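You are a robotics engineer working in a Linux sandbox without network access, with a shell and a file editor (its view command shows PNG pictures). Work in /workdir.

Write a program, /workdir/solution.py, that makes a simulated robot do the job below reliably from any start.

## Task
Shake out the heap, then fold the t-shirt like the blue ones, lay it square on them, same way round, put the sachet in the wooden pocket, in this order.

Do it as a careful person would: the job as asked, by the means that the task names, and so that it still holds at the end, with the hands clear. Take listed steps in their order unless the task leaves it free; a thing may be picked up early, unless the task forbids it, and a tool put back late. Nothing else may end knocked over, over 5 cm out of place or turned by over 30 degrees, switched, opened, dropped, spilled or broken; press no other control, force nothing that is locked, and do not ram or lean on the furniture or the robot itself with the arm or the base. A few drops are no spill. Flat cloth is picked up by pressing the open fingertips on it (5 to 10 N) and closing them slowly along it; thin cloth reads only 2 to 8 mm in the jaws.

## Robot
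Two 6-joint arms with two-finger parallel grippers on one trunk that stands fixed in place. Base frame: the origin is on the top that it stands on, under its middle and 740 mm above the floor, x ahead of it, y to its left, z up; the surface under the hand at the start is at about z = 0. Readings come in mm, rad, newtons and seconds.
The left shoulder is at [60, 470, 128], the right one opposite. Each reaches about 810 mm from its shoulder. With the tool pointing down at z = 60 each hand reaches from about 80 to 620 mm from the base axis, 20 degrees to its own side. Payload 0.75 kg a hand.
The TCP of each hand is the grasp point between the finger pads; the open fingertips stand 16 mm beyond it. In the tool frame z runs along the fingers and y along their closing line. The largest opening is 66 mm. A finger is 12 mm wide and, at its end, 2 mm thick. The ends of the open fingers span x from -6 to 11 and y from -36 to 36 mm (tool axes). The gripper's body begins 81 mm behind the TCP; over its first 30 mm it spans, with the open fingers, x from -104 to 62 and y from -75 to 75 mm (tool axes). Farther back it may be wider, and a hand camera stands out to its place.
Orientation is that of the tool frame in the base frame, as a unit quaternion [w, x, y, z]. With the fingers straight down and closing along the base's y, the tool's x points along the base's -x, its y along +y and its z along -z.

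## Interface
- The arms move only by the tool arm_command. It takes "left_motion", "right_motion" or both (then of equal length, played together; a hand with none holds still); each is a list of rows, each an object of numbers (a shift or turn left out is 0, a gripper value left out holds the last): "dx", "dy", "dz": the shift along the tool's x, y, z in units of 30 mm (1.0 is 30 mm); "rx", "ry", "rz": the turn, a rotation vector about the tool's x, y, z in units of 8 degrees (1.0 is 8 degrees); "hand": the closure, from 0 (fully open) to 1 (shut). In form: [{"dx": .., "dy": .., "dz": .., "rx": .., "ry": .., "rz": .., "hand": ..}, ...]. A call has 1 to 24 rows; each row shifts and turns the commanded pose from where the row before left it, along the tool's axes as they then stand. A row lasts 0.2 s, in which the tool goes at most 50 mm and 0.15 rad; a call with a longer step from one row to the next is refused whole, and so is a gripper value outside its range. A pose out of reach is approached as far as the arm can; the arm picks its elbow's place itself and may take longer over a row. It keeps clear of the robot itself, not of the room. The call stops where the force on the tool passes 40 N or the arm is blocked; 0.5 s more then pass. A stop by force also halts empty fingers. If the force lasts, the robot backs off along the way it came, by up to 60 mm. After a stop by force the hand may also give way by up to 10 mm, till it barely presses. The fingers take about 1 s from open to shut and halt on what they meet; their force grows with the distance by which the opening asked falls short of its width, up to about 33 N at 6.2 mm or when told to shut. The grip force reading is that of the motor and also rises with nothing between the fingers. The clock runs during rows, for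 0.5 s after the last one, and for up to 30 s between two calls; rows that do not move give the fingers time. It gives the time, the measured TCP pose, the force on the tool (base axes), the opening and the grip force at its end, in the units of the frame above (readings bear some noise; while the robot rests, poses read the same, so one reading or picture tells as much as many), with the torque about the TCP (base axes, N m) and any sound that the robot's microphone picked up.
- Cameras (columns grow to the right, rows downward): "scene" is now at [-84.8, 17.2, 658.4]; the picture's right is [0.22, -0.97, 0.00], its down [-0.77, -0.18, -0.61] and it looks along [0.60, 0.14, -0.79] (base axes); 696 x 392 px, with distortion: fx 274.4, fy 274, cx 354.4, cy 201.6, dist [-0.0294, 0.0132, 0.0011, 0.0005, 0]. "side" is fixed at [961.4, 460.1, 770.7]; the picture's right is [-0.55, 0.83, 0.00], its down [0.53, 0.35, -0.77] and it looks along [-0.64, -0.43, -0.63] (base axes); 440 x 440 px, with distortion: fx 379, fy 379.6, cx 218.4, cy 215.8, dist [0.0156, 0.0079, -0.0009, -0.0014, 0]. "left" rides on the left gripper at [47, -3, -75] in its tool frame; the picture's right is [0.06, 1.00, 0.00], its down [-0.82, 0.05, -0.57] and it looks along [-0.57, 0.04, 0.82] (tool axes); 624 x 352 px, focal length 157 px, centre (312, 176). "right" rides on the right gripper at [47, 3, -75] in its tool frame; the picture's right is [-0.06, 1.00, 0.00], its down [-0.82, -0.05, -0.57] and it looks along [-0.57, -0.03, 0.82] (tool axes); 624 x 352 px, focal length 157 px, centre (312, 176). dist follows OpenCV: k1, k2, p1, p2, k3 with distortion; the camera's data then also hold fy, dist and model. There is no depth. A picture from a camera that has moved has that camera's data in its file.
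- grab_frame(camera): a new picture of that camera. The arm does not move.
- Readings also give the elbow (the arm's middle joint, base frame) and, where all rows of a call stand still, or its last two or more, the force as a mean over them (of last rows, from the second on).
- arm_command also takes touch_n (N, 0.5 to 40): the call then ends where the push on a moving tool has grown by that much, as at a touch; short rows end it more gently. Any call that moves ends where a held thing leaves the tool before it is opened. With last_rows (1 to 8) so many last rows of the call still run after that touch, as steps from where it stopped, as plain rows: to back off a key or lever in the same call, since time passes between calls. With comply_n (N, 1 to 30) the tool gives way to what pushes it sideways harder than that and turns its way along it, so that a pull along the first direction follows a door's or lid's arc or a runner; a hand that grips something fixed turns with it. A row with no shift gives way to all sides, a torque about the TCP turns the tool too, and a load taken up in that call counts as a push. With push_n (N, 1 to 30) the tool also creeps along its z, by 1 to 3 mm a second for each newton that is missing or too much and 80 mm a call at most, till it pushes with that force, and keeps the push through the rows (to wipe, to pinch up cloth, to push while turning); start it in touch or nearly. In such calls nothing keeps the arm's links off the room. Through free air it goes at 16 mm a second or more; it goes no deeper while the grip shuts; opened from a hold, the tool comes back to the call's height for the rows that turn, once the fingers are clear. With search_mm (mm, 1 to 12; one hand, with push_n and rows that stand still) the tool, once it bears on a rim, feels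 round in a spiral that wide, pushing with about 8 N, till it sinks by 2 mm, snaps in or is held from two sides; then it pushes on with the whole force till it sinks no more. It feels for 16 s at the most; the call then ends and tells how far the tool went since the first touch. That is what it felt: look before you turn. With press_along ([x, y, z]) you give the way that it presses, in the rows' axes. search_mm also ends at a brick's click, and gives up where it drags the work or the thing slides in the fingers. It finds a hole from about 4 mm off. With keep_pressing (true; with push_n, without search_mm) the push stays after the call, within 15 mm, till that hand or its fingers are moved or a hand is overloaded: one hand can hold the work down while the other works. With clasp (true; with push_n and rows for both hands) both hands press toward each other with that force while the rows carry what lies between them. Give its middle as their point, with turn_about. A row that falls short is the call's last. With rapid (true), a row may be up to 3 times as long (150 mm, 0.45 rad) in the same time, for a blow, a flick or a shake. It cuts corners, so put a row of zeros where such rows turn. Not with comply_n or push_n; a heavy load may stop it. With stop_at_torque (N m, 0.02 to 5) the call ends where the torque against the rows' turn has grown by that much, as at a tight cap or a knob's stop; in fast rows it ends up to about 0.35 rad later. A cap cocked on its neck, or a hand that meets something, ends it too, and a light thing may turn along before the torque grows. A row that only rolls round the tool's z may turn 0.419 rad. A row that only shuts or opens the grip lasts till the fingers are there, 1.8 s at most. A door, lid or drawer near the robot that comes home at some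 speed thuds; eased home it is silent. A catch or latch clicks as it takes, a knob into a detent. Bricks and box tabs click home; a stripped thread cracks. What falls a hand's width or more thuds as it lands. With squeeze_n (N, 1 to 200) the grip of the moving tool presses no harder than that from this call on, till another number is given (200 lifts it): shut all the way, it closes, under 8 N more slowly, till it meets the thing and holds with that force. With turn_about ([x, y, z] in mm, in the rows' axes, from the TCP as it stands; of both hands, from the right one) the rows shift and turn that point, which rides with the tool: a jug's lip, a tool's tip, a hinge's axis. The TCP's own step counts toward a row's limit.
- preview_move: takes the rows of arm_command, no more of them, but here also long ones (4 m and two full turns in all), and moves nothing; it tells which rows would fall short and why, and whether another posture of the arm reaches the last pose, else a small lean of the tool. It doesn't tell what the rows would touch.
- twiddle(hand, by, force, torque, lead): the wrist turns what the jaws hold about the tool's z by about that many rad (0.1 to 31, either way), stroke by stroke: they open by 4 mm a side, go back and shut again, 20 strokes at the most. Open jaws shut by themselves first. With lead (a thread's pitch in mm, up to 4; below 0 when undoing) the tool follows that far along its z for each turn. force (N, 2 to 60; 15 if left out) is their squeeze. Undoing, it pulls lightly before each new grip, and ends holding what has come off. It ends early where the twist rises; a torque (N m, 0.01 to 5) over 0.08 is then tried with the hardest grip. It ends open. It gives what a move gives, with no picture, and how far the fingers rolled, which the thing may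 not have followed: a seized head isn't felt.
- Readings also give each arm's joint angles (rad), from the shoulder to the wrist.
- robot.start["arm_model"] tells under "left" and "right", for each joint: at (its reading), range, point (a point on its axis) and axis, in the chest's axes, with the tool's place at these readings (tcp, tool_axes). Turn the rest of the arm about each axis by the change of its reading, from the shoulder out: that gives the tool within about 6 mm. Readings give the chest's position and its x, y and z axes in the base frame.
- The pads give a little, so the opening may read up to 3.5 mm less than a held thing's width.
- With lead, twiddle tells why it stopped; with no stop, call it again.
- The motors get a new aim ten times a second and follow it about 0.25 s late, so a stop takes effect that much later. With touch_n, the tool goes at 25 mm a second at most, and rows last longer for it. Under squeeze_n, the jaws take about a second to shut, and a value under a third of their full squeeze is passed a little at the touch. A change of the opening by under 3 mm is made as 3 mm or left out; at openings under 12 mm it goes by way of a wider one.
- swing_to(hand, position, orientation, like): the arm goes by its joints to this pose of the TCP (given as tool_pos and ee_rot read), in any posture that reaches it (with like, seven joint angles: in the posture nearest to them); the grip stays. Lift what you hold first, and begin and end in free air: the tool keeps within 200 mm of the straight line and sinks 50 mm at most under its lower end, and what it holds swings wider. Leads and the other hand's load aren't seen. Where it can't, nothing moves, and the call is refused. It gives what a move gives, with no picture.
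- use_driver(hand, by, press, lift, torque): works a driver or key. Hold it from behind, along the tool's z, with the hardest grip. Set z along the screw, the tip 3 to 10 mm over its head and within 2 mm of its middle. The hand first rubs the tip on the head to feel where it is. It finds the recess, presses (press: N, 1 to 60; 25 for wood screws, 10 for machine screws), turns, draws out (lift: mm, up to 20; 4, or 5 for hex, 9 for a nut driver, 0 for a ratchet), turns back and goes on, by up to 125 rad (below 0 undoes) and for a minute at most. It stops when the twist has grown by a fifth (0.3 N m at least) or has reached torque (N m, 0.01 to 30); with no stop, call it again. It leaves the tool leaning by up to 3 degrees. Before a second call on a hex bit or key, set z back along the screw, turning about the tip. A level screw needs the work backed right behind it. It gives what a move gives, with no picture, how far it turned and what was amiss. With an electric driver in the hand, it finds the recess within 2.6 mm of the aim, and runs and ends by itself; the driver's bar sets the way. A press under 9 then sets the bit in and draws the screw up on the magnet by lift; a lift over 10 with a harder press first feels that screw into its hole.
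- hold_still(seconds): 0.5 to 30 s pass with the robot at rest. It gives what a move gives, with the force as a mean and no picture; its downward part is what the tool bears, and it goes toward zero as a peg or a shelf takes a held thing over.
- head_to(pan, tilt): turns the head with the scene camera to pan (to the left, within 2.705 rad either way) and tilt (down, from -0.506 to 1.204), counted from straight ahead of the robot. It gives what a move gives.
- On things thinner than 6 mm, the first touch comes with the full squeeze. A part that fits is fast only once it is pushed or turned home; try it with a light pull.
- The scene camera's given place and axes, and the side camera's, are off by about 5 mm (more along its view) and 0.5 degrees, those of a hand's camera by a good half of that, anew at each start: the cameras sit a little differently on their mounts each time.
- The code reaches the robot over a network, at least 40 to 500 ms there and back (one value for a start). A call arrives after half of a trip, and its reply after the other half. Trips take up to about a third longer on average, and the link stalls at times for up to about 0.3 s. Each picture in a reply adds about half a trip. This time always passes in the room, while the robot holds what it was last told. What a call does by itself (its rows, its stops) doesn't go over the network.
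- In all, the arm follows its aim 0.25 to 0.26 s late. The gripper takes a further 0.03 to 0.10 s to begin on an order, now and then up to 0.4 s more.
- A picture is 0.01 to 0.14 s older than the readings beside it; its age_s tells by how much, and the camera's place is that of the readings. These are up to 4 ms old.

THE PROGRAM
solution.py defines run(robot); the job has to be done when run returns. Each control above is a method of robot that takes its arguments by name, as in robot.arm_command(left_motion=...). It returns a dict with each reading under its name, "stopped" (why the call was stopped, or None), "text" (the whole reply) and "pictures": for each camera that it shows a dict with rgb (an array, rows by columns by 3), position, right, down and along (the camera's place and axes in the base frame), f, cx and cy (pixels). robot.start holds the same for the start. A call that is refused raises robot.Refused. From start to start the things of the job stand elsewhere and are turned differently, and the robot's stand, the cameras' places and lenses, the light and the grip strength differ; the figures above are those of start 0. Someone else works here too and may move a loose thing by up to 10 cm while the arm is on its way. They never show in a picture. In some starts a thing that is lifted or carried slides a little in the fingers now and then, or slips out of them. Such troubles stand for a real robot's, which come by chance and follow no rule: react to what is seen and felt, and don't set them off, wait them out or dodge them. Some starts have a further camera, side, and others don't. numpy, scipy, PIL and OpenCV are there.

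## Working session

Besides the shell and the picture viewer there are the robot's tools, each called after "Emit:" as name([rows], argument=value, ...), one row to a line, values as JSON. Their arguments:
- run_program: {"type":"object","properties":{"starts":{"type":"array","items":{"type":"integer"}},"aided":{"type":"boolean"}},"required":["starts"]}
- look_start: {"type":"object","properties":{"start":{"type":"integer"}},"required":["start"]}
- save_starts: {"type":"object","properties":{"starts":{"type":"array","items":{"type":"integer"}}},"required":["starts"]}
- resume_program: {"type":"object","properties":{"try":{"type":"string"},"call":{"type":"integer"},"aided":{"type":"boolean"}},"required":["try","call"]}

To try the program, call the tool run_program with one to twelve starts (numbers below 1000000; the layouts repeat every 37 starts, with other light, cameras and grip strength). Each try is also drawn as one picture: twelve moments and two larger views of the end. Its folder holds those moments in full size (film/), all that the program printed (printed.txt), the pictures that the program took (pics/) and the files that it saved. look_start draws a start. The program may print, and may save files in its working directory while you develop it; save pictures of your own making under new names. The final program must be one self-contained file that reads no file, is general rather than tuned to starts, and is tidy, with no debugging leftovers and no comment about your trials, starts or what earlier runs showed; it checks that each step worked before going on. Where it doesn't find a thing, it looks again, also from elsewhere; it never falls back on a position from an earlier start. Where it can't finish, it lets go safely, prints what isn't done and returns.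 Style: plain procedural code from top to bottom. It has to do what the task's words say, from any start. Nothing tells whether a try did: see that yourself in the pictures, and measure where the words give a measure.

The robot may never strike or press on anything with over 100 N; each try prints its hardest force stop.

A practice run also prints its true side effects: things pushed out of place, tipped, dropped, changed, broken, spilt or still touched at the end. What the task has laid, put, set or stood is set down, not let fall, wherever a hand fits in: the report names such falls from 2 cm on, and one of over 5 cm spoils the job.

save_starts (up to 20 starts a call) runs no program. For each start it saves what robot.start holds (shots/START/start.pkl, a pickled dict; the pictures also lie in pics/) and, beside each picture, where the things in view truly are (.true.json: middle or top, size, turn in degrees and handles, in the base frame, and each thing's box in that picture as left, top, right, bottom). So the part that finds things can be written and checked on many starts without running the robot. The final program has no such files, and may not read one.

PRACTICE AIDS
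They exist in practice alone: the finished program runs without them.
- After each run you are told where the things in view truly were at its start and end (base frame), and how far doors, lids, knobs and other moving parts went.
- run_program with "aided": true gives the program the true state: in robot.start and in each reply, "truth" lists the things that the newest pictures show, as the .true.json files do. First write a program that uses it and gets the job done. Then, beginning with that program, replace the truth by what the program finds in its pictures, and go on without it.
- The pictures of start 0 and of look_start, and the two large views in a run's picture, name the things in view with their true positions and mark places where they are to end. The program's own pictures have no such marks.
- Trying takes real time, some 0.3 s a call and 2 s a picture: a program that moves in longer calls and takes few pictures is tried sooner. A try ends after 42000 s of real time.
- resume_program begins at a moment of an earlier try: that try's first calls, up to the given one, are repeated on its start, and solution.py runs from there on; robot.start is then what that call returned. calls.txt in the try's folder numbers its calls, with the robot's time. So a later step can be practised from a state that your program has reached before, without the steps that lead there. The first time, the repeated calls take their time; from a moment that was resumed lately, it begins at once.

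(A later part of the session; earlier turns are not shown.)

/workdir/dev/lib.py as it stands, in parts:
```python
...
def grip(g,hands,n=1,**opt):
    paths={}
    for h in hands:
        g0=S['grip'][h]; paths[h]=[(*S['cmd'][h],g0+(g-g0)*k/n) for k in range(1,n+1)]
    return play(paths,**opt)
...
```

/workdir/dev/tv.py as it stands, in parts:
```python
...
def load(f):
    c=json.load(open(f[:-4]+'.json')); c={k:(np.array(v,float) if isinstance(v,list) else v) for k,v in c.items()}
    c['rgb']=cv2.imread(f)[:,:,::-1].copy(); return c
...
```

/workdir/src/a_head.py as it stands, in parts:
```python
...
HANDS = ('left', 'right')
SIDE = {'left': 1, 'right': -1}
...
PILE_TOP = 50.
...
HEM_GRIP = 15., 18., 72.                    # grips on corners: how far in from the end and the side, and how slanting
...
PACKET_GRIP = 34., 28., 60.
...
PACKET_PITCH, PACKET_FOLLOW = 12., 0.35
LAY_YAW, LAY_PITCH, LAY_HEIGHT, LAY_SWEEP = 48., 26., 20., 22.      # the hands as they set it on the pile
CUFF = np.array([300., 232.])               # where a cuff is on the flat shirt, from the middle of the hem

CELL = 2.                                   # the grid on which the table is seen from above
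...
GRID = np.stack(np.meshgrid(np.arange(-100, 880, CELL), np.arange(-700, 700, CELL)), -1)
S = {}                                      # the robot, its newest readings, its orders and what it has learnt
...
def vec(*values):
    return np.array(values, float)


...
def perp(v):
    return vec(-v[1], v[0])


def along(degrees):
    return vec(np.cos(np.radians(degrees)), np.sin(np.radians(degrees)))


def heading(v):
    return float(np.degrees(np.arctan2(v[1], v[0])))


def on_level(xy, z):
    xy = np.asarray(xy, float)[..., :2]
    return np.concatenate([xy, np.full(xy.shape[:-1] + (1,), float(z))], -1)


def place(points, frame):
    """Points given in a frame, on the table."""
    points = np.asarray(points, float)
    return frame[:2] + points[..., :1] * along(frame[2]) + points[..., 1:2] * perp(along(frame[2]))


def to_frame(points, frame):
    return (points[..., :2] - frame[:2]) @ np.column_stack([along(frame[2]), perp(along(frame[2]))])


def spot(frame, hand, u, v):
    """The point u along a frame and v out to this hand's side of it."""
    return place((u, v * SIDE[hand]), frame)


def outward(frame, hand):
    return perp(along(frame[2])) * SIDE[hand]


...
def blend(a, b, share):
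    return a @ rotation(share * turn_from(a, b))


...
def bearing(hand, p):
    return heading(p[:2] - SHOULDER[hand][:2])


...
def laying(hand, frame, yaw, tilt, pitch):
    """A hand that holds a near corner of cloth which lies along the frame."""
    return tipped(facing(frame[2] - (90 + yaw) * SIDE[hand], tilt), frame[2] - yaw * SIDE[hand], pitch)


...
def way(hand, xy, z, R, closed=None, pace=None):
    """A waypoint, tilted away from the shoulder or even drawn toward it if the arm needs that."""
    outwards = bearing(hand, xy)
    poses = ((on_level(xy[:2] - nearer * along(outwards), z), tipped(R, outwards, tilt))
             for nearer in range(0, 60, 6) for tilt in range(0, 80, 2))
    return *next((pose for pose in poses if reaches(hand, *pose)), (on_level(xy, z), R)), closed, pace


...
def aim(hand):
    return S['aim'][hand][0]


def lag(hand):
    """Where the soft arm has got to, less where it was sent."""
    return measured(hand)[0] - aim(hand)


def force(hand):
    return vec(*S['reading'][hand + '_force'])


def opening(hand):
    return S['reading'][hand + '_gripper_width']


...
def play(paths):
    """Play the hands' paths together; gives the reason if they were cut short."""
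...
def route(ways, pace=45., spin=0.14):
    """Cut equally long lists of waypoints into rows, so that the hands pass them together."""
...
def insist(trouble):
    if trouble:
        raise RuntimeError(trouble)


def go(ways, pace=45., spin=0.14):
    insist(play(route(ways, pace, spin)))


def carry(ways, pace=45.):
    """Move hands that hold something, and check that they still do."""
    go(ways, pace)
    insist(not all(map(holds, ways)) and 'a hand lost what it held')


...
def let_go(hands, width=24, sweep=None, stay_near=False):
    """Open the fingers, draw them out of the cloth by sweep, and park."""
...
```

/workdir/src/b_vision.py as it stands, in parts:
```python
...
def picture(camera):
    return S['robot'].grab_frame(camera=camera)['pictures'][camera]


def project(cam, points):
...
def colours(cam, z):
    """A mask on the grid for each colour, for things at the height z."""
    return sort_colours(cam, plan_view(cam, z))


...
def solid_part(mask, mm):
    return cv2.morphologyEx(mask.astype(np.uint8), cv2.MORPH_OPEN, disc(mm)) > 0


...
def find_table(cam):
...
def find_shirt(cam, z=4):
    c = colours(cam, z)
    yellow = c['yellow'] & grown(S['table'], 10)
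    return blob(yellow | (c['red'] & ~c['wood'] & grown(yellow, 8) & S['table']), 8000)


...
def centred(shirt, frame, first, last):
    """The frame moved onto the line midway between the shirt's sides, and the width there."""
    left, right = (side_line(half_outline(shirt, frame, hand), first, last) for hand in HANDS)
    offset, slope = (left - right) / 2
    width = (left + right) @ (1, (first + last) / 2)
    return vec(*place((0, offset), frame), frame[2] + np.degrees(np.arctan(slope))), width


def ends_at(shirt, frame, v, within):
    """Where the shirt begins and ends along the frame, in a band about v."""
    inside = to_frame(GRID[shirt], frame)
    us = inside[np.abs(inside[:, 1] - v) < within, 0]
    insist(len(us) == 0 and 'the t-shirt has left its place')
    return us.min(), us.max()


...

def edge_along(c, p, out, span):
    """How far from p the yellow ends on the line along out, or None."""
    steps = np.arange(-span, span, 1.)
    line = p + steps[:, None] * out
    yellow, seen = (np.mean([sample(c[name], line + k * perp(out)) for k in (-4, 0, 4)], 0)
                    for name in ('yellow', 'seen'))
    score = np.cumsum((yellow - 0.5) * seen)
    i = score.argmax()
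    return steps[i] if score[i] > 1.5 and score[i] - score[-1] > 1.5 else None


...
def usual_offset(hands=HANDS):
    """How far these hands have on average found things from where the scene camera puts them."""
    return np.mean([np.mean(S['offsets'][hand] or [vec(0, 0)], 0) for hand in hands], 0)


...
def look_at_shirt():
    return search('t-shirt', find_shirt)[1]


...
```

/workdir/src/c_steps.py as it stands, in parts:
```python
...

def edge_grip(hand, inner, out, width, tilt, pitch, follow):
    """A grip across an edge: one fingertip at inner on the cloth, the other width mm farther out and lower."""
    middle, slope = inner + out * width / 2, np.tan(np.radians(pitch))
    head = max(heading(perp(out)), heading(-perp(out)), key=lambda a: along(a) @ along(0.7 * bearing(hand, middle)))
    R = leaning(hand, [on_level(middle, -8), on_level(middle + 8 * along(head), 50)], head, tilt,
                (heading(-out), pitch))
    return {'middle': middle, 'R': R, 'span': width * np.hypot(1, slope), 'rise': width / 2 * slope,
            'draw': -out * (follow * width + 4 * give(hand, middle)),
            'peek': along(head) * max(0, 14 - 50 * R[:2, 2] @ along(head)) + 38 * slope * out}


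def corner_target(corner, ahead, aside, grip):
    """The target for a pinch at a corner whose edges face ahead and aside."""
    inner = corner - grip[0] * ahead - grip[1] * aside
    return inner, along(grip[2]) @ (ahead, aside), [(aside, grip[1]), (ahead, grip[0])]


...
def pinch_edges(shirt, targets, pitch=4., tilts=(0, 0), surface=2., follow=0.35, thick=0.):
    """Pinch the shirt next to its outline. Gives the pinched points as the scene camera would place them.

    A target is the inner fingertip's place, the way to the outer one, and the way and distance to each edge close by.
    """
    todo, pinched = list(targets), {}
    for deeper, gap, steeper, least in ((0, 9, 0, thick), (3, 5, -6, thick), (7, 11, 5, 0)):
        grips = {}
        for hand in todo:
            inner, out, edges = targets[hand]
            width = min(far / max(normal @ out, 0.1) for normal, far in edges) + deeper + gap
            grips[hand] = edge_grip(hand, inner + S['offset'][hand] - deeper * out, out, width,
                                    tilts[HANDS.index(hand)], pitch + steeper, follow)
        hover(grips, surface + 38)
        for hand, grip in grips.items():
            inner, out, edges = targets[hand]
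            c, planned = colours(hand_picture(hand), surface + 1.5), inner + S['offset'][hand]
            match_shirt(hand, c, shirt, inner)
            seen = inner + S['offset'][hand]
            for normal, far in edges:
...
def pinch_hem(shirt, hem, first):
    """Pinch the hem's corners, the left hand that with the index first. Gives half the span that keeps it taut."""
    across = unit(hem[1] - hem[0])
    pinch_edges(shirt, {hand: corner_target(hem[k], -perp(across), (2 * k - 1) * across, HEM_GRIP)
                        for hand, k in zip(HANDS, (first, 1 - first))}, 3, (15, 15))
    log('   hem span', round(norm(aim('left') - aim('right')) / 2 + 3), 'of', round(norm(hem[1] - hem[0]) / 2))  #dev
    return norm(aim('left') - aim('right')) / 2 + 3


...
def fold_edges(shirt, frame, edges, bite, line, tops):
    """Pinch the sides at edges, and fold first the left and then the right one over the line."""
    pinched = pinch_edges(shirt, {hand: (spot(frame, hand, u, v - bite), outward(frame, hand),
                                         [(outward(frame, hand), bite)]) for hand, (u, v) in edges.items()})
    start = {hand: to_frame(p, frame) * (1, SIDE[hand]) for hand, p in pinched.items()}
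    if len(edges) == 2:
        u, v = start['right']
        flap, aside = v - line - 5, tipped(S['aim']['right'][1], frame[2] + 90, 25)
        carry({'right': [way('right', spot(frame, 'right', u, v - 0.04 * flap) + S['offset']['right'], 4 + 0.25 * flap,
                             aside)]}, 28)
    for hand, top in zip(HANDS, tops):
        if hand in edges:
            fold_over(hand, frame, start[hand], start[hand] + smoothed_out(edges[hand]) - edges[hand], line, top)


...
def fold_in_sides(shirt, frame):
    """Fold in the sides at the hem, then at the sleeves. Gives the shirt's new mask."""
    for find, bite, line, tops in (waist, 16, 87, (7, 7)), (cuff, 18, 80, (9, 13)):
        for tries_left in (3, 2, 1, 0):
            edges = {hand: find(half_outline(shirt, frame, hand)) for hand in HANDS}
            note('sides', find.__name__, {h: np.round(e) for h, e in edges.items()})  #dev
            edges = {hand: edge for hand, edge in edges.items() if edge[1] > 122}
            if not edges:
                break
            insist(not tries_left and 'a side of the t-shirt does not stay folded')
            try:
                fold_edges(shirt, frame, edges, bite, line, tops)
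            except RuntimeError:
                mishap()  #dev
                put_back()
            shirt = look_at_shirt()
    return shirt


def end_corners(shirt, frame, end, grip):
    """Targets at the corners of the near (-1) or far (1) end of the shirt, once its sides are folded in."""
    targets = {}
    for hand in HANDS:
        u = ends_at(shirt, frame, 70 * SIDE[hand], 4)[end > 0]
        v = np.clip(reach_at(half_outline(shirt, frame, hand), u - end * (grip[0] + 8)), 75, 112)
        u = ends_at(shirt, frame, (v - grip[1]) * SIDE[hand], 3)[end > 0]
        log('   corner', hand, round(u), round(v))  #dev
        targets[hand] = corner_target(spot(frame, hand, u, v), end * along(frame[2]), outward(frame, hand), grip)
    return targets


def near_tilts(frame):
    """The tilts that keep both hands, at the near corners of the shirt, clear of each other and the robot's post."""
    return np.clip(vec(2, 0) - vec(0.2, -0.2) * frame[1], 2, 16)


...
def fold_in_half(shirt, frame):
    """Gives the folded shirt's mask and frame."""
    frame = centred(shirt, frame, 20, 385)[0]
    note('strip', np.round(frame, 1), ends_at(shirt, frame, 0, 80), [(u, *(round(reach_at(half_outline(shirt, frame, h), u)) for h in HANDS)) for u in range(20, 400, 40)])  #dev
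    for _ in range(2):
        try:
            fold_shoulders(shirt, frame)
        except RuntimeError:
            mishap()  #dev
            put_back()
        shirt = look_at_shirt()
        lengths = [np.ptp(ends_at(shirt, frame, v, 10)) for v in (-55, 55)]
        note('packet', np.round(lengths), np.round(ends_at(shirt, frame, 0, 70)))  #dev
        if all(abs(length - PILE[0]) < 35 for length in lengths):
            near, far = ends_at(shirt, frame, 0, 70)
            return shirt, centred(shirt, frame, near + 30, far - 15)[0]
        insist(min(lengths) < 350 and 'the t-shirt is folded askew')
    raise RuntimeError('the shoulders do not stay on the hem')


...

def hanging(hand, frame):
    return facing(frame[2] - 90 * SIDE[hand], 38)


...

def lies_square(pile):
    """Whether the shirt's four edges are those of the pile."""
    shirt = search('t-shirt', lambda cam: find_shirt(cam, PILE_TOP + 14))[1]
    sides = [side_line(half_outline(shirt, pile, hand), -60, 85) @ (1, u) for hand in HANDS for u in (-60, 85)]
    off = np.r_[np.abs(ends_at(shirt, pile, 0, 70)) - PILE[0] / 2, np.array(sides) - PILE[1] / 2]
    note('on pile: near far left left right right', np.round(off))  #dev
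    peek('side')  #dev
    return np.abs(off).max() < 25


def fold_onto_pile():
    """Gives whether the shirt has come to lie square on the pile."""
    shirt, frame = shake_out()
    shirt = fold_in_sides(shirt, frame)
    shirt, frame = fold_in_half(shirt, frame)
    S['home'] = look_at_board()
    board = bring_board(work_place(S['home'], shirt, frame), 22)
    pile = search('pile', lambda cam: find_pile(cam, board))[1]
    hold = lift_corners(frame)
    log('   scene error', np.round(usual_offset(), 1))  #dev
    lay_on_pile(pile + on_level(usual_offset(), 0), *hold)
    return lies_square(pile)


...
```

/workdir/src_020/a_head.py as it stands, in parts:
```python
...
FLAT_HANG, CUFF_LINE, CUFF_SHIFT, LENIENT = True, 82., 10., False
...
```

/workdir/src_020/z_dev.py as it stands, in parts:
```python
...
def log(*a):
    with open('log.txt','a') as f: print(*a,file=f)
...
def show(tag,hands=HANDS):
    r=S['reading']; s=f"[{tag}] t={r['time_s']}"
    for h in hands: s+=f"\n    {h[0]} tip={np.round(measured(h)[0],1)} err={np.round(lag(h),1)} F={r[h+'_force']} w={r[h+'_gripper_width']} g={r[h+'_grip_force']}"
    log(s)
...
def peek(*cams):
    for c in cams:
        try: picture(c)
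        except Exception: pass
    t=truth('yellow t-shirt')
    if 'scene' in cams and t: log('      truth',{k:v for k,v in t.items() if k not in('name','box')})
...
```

View /workdir/view/m.png

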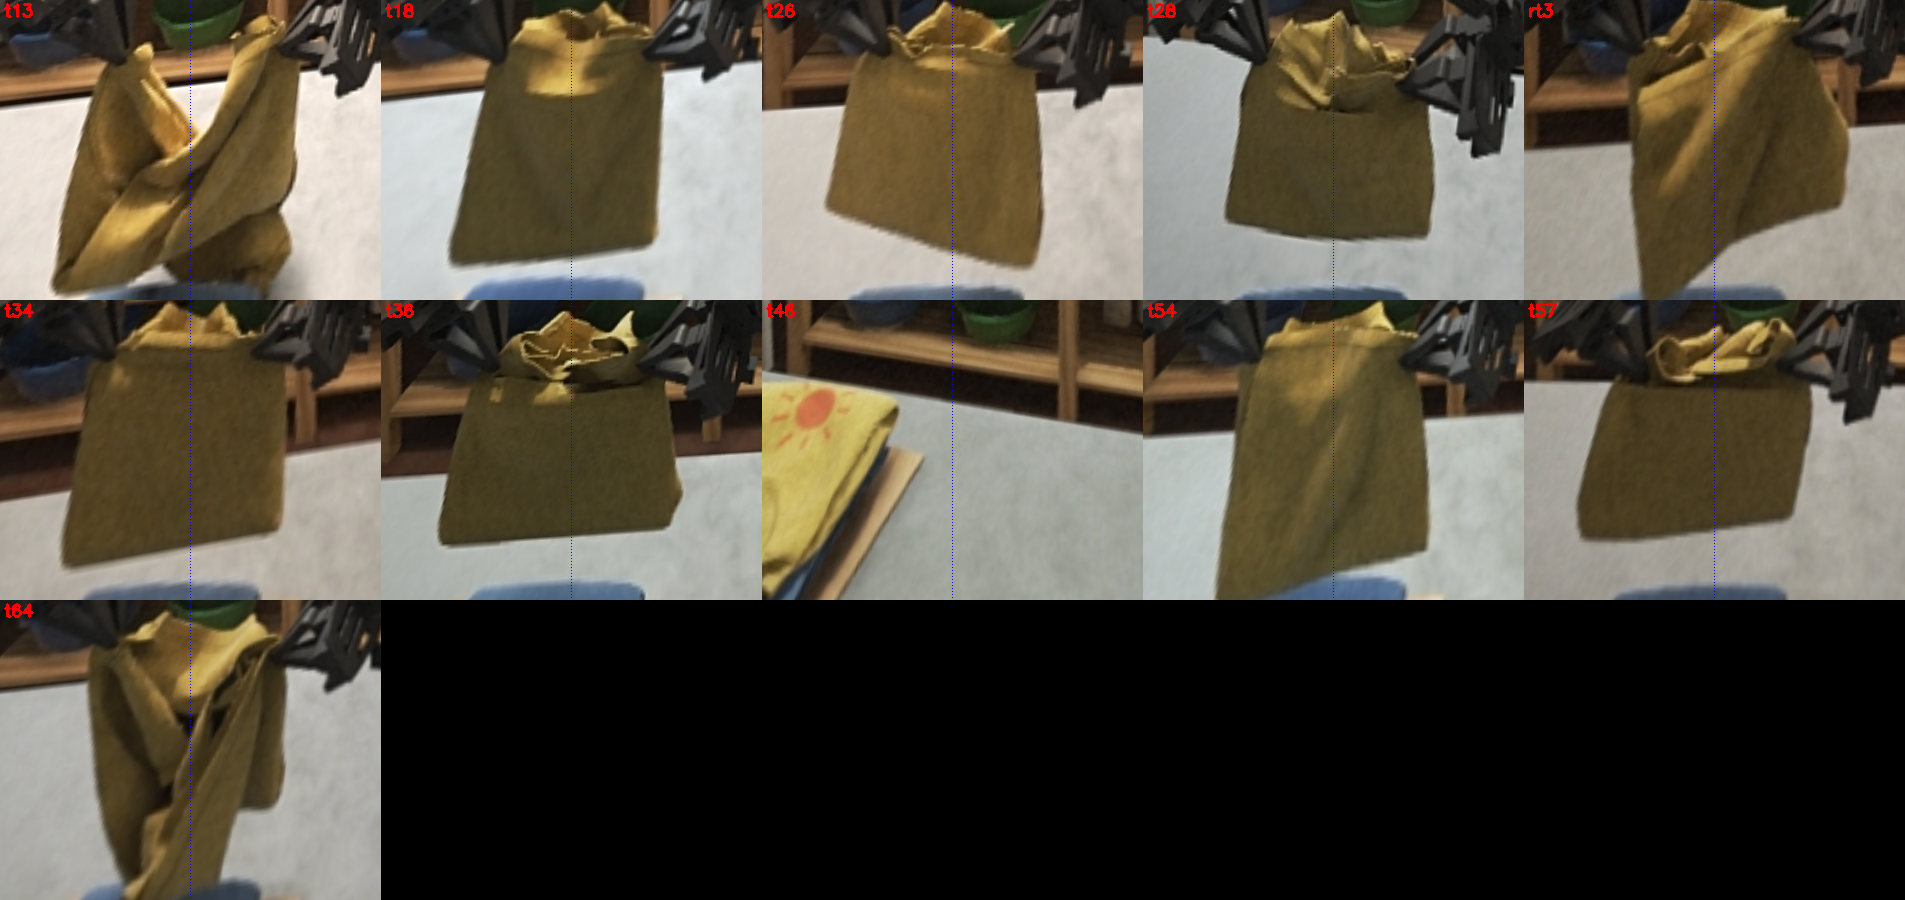

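```bash
cd /workdir; python3 - <<'E'
c=open('src/c_steps.py').read()
# explicit rough heading for grips
c=c.replace('''def edge_grip(hand, inner, out, width, tilt, pitch, follow):
    """A grip across an edge: one fingertip at inner on the cloth, the other width mm farther out and lower."""
    middle, slope = inner + out * width / 2, np.tan(np.radians(pitch))
    head = max(heading(perp(out)), heading(-perp(out)), key=lambda a: along(a) @ along(0.7 * bearing(hand, middle)))
''','''def edge_grip(hand, inner, out, toward, width, tilt, pitch, follow):
    """A grip across an edge: one fingertip at inner on the cloth, the other width mm farther out and lower."""
    middle, slope = inner + out * width / 2, np.tan(np.radians(pitch))
    head = heading(perp(out) * np.sign(perp(out) @ toward))
''')
c=c.replace('''def corner_target(corner, ahead, aside, grip):
    """The target for a pinch at a corner whose edges face ahead and aside."""
    inner = corner - grip[0] * ahead - grip[1] * aside
    return inner, along(grip[2]) @ (ahead, aside), [(aside, grip[1]), (ahead, grip[0])]
''','''def corner_target(corner, ahead, aside, grip, toward):
    """The target for a pinch at a corner whose edges face ahead and aside."""
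    inner = corner - grip[0] * ahead - grip[1] * aside
    return inner, along(grip[2]) @ (ahead, aside), toward, [(aside, grip[1]), (ahead, grip[0])]
''')
c=c.replace("    A target is the inner fingertip's place, the way to the outer one, and the way and distance to each edge close by.\n",
"    A target is the inner fingertip's place, the way to the outer one, roughly the way that the hand faces, and the way\n    and distance to each edge close by.\n")
c=c.replace("            inner, out, edges = targets[hand]\n            width","            inner, out, toward, edges = targets[hand]\n            width")
c=c.replace("- deeper * out, out, width,","- deeper * out, out, toward, width,")
c=c.replace("            inner, out, edges = targets[hand]\n            c, planned","            inner, out, _, edges = targets[hand]\n            c, planned")
c=c.replace("""corner_target(hem[k], -perp(across), (2 * k - 1) * across, HEM_GRIP)
""","""corner_target(hem[k], -perp(across), (2 * k - 1) * across, HEM_GRIP,
                                            along(0.7 * bearing(hand, hem[k])))
""")
c=c.replace("""(spot(frame, hand, u, v - bite), outward(frame, hand),
""","""(spot(frame, hand, u, v - bite), outward(frame, hand), along(frame[2]),
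""")
c=c.replace("""        targets[hand] = corner_target(spot(frame, hand, u, v), end * along(frame[2]), outward(frame, hand), grip)
""","""        out = outward(frame, hand)
        targets[hand] = corner_target(spot(frame, hand, u, v), end * along(frame[2]), out, grip, -out)
""")
c=c.replace("(waist, 16, 87, (7, 7)), (cuff, 18, 80, (9, 13))","(waist, 16, WAIST_LINE, (7, 7)), (cuff, 18, CUFF_LINE, (9, 13))")
c=c.replace("""            near, far = ends_at(shirt, frame, 0, 70)
            return shirt, centred(shirt, frame, near + 30, far - 15)[0]
""","""            return shirt, folded_frame(shirt, frame)[0]
""")
i=c.index('def hanging(hand, frame)'); j=c.index('def lies_square')
c=c[:i]+'''def hanging(hand, frame, tilt):
    """A hand from which a corner hangs; it leans back so that the collar does not fall onto the chest."""
    return laying(hand, frame, 0, tilt, HANG_LEAN)


def stays_behind(frame, first, last):
    """Whether some of the lifted shirt is still on the table between two values of u."""
    u, v = np.moveaxis(to_frame(GRID, frame), -1, 0)
    area = (solid_part(colours(picture('scene'), 3)['yellow'], 4) & (u > first) & (u < last) & (np.abs(v) < 130)).sum()
    log('   behind', area * CELL ** 2, 'w', [opening(h) for h in HANDS], 'T', round((force('right') - force('left'))[1] / 2, 1)); peek('side')  #dev
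    return area * CELL ** 2 > 500


def lift_corners(frame):
    """Grip all layers at both near corners and lift till the shirt hangs.

    Gives half the folded shirt's length, and where the hands hold it, counted from its middle.
    """
    for steeper in (0, 7, -5, 12):
        shirt = look_at_shirt()
        frame, half = folded_frame(shirt, frame)
        pinched = pinch_edges(shirt, end_corners(shirt, frame, -1, PACKET_GRIP), PACKET_PITCH + steeper, near_tilts(frame), 5., PACKET_FOLLOW, 3.)
        peek('side')  #dev
        grips, low = {hand: to_frame(p, frame) for hand, p in pinched.items()}, dict(S['aim'])

        def lifted(*stations):
            return {hand: [way(hand, low[hand][0][:2] + u * along(frame[2]) + STRETCH * outward(frame, hand), z,
                               blend(low[hand][1], hanging(hand, frame, 38), share)) for u, z, share in stations]
                    for hand in HANDS}

        play(route(lifted((6, 40, 0.1), (40, 115, 0.5)), 30))
        peek('left', 'right')  #dev
        if not stays_behind(frame, -half - 20, -half + 70) and all(map(holds, HANDS)):
            carry(lifted((100, 170, 1), (150, PILE_TOP + 230, 1)), 35)
            insist(stays_behind(frame, -half - 20, half) and 'the hem has slipped out of the fingers')
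            middle = (aim('left') + aim('right')) / 2
            span = (aim('left') - middle)[:2] @ outward(frame, 'left')
            log('   half', round(half), 'grips', grips, 'span', round(span))  #dev
            return half, {hand: vec(grips[hand][0], (grips['left'] + grips['right'])[1] / 2 + SIDE[hand] * span)
                          for hand in HANDS}
        log('   SCOOP AGAIN')  #dev
        go(lifted((2, 40, 0.1), (-6, 14, 0)), 25)
        let_go(HANDS, 30, {hand: 20 * along(frame[2] + (180 - PACKET_GRIP[2]) * SIDE[hand]) for hand in HANDS})
    raise RuntimeError('the fingers do not get all layers of the folded t-shirt')


def swing_over(pile, half, grips, *stations):
    """Lead the held corners about the pile's far end, making up for what the arms sag.

    A station is the angle from upright, the slack in the cloth, a shift outward and upward, and the pace.
    """
    ways, apart = {}, (lag('left') - lag('right'))[:2] @ outward(pile, 'left') / 2
    for hand, tilt, last_tilt in (('left', 30, 8), ('right', 42, 20)):
        first, last = hanging(hand, pile, tilt), laying(hand, pile, LAY_YAW, last_tilt, LAY_PITCH)
        off, ways[hand] = np.clip(lag(hand), -20, 20) * (1, 1, 0.85), []
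        for angle, slack, out, up, pace in stations:
            z, back = (half - grips[hand][0] - slack) * along(angle)
            v = grips[hand][1] + SIDE[hand] * min(apart, apart / 2)
            ways[hand].append(way(hand, place((half - back + out, v), pile) - off[:2], PILE_TOP + z + up - off[2],
                                  blend(first, last, np.clip((angle - 15) / 65, 0, 1)), None, pace))
    carry(ways)
    log('   lag', {h: np.round(lag(h)) for h in HANDS}, 'T', round((force('right') - force('left'))[1] / 2, 1))  #dev


def lay_on_pile(pile, half, grips):
    """Set the fold of the hanging shirt on the pile's far end and lay its shoulders toward the robot.

    The hands let go once the shirt is seen to lie over the pile; else they lift it and aim better.
    """
    goal = pile + on_level(usual_offset(), 0)
    for tries_left in (2, 1, 0):
        log('   hang pile', np.round(pile, 1), 'goal', np.round(goal, 1))  #dev
        swing_over(goal, half, grips, (0, 0, 16, 56, 35), (0, 0, 16, 36, 12))
        peek('side', 'scene')  #dev
        swing_over(goal, half, grips, (0, 0, 12, -6, 15), (15, 8, 3, 6, 26))
        swing_over(goal, half, grips, (35, 6, 3, 6, 26), (52, 4, 3, 6, 26))
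        swing_over(goal, half, grips, (70, 2, 2, 6, 26), (90, 0, 4, LAY_HEIGHT + 18, 20))
        swing_over(goal, half, grips, (90, 0, 0, LAY_HEIGHT, 10))
        show('set')  #dev
        peek('side')  #dev
        off = off_pile(picture('scene'), pile, half)
        log('   off pile', np.round(off, 1))  #dev
        if not tries_left or norm(off * (1, 1, 1.6)) < 12:
            break
        swing_over(goal, half, grips, (70, 4, 2, 8, 26), (45, 6, 3, 8, 35), (15, 8, 3, 8, 35), (0, 0, 12, 40, 26))
        goal = goal - off
    let_go(HANDS, 28, {hand: LAY_SWEEP * along(pile[2] + (180 - LAY_YAW) * SIDE[hand]) for hand in HANDS})


'''+c[j:]
c=c.replace("""    hold = lift_corners(frame)
    log('   scene error', np.round(usual_offset(), 1))  #dev
    lay_on_pile(pile + on_level(usual_offset(), 0), *hold)
""","""    lay_on_pile(pile, *lift_corners(frame))
""")
open('src/c_steps.py','w').write(c)

b=open('src/b_vision.py').read()
b=b.replace('''def edge_along(''','''def folded_frame(shirt, near):
    """The frame at the middle of the folded shirt, headed about as near is, and half the shirt's length."""
    frame = centred(shirt, vec(*GRID[shirt].mean(0), near[2]), -70, 90)[0]
    first, last = ends_at(shirt, frame, 0, 70)
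    return vec(*place(((first + last) / 2, 0), frame), frame[2]), (last - first) / 2


def off_pile(cam, pile, half):
    """How far the folded shirt lies off the pile, going by its far part, which the hands do not hide."""
    shirt = find_shirt(cam, PILE_TOP + 14)
    insist(shirt is None and 'the t-shirt has left its place')
    frame = centred(shirt, pile, -25, 92)[0]
    far = np.mean([ends_at(shirt, frame, v, 10)[1] for v in (-55, 55)])
    return np.clip(vec(*place((far - half, 0), frame), frame[2]) - pile, (-35, -35, -10), (35, 35, 10))


def edge_along(''')
open('src/b_vision.py','w').write(b)
a=open('src/a_head.py').read()
a=a.replace("CUFF = np.array","WAIST_LINE, CUFF_LINE, HANG_LEAN, STRETCH = 86., 79., 25., 8.\nCUFF = np.array")
open('src/a_head.py','w').write(a)
E
./build.sh dev; python3 dev/dry7.py 0 5 10 13 21 26 27 35 2>&1 | cut -c1-330
cat > /tmp/t.py <<'E'
import sys,re,glob; sys.path.insert(0,'/workdir/dev'); sys.path.insert(0,'/workdir')
from tv import load
import numpy as np, cv2, os, solution as m
m.log=lambda *a:None
ims=[]
for r,n in [(18,136),(26,110),(28,164),(3,114),(34,112),(36,114),(54,155),(57,116)]:
    r=f'runs/018_start{r}'; L=open(r+'/log.txt').read(); g=re.findall(r'hang (\d+) collar (\d+) span (\d+) pile \[([^\]]*)\]',L); e=re.findall(r'scene error \[([^\]]*)\]',L); o=re.findall(r'right right \[([^\]]*)\]',L)
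    pile=np.array(g[-1][3].split(),float); pile[:2]-=np.array(e[-1].split(),float); o=np.array(o[-1].split(),float)
    fs=sorted(glob.glob(r+'/pics/*_scene.png')); m.S['table']=m.find_table(load(fs[1])); fs=[f for f in fs if int(f[-13:-10])>n][:2]
    for f in fs:
        c=load(f); print(r[-2:],f[-13:],np.round(m.off_pile(c,pile,114),1))
        uu,vv=np.meshgrid(np.arange(150,-150,-1.3),np.arange(150,-150,-1.3),indexing='ij')
        im=cv2.remap(c['rgb'],m.project(c,m.on_level(m.place(np.stack([uu,vv],-1),pile),64)),None,cv2.INTER_CUBIC)[:,:,::-1].copy(); cv2.rectangle(im,(43,27),(188,203),(0,0,255),1); ims.append(im)
cv2.imwrite('/workdir/view/m.png',np.vstack([np.hstack(ims[0::2]),np.hstack(ims[1::2])]))
E
python3 /tmp/t.py
```

```text
1524 /workdir/solution.py
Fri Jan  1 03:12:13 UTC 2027
== 0 t=329 ['slide_board:324'] {'pile': (12, 'spread_heap', 10), 'table': (50, 'spread_heap', 10), 'pole': (52, 'fold_shoulders', 107), 'hands': (23, 'lay_on_pile', 150)}
       MISHAP RuntimeError: the t-shirt has left its place
       MISHAP RuntimeError: the t-shirt has left its place
       MISHAP RuntimeError: the t-shirt has left its place
    PRINT ('Not done: fold the t-shirt and lay it on the pile; put the sachet in the pocket. Reason: the t-shirt has left its place.',)
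== 5 t=331 ['slide_board:326'] {'pile': (14, 'lift_corners', 290), 'table': (44, 'spread_heap', 10), 'pole': (51, 'fold_shoulders', 107), 'hands': (24, 'lay_on_pile', 315)}
       MISHAP RuntimeError: the t-shirt has left its place
       MISHAP RuntimeError: the t-shirt has left its place
       MISHAP RuntimeError: the t-shirt has left its place
    PRINT ('Not done: fold the t-shirt and lay it on the pile; put the sachet in the pocket. Reason: the t-shirt has left its place.',)
== 10 t=329 ['slide_board:324'] {'pile': (16, 'lift_corners', 289), 'table': (30, 'spread_heap', 8), 'pole': (53, 'fold_shoulders', 107), 'hands': (24, 'lay_on_pile', 151)}
       MISHAP RuntimeError: the t-shirt has left its place
       MISHAP RuntimeError: the t-shirt has left its place
       MISHAP RuntimeError: the t-shirt has left its place
    PRINT ('Not done: fold the t-shirt and lay it on the pile; put the sachet in the pocket. Reason: the t-shirt has left its place.',)
== 13 t=333 ['slide_board:328'] {'pile': (16, 'lift_corners', 292), 'table': (30, 'spread_heap', 9), 'pole': (53, 'fold_shoulders', 107), 'hands': (24, 'lay_on_pile', 317)}
       MISHAP RuntimeError: the t-shirt has left its place
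       MISHAP RuntimeError: the t-shirt has left its place
       MISHAP RuntimeError: the t-shirt has left its place
    PRINT ('Not done: fold the t-shirt and lay it on the pile; put the sachet in the pocket. Reason: the t-shirt has left its place.',)
== 21 t=328 ['slide_board:323'] {'pile': (23, 'spread_heap', 9), 'table': (40, 'fold_edges', 243), 'pole': (48, 'fold_shoulders', 107), 'hands': (24, 'lay_on_pile', 151)}
       MISHAP RuntimeError: the t-shirt has left its place
       MISHAP RuntimeError: the t-shirt has left its place
       MISHAP RuntimeError: the t-shirt has left its place
    PRINT ('Not done: fold the t-shirt and lay it on the pile; put the sachet in the pocket. Reason: the t-shirt has left its place.',)
== 26 t=329 ['slide_board:324'] {'pile': (23, 'lift_corners', 126), 'table': (31, 'fold_edges', 81), 'pole': (47, 'fold_shoulders', 269), 'hands': (23, 'lay_on_pile', 150)}
       MISHAP RuntimeError: the t-shirt has left its place
       MISHAP RuntimeError: the t-shirt has left its place
       MISHAP RuntimeError: the t-shirt has left its place
    PRINT ('Not done: fold the t-shirt and lay it on the pile; put the sachet in the pocket. Reason: the t-shirt has left its place.',)
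== 27 t=334 ['slide_board:329'] {'pile': (16, 'lift_corners', 293), 'table': (13, 'spread_heap', 11), 'pole': (52, 'fold_shoulders', 107), 'hands': (24, 'lay_on_pile', 318)}
       MISHAP RuntimeError: the t-shirt has left its place
       MISHAP RuntimeError: the t-shirt has left its place
       MISHAP RuntimeError: the t-shirt has left its place
    PRINT ('Not done: fold the t-shirt and lay it on the pile; put the sachet in the pocket. Reason: the t-shirt has left its place.',)
== 35 t=329 ['slide_board:325'] {'pile': (28, 'lift_corners', 289), 'table': (52, 'spread_heap', 10), 'pole': (62, 'fold_shoulders', 107), 'hands': (24, 'fold_shoulders', 98)}
       MISHAP RuntimeError: the t-shirt has left its place
       MISHAP RuntimeError: the t-shirt has left its place
       MISHAP RuntimeError: the t-shirt has left its place
    PRINT ('Not done: fold the t-shirt and lay it on the pile; put the sachet in the pocket. Reason: the t-shirt has left its place.',)
18 141_scene.png [-35.    0.2  10. ]
18 148_scene.png [ -3.5 -14.3   5. ]
26 115_scene.png [-12.9  35.    0.8]
26 121_scene.png [ -5.7 -12.8   3.9]
28 169_scene.png [-13.8  13.7  10. ]
28 175_scene.png [ -4.4 -29.2  -4.6]
t3 119_scene.png [-35.   -7.2  10. ]
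t3 126_scene.png [ -5.4 -29.1  -0.9]
34 117_scene.png [ 3.8 33.6 10. ]
34 123_scene.png [ -8.9 -14.9   1.9]
36 119_scene.png [-35.   -1.5  10. ]
36 126_scene.png [-14.6  -8.8   2. ]
54 160_scene.png [-35.  -13.4  10. ]
54 166_scene.png [  0.8 -10.3   1.5]
57 121_scene.png [ 0.7 17.5 10. ]
57 127_scene.png [-7.8 -1.1  6.6]
```

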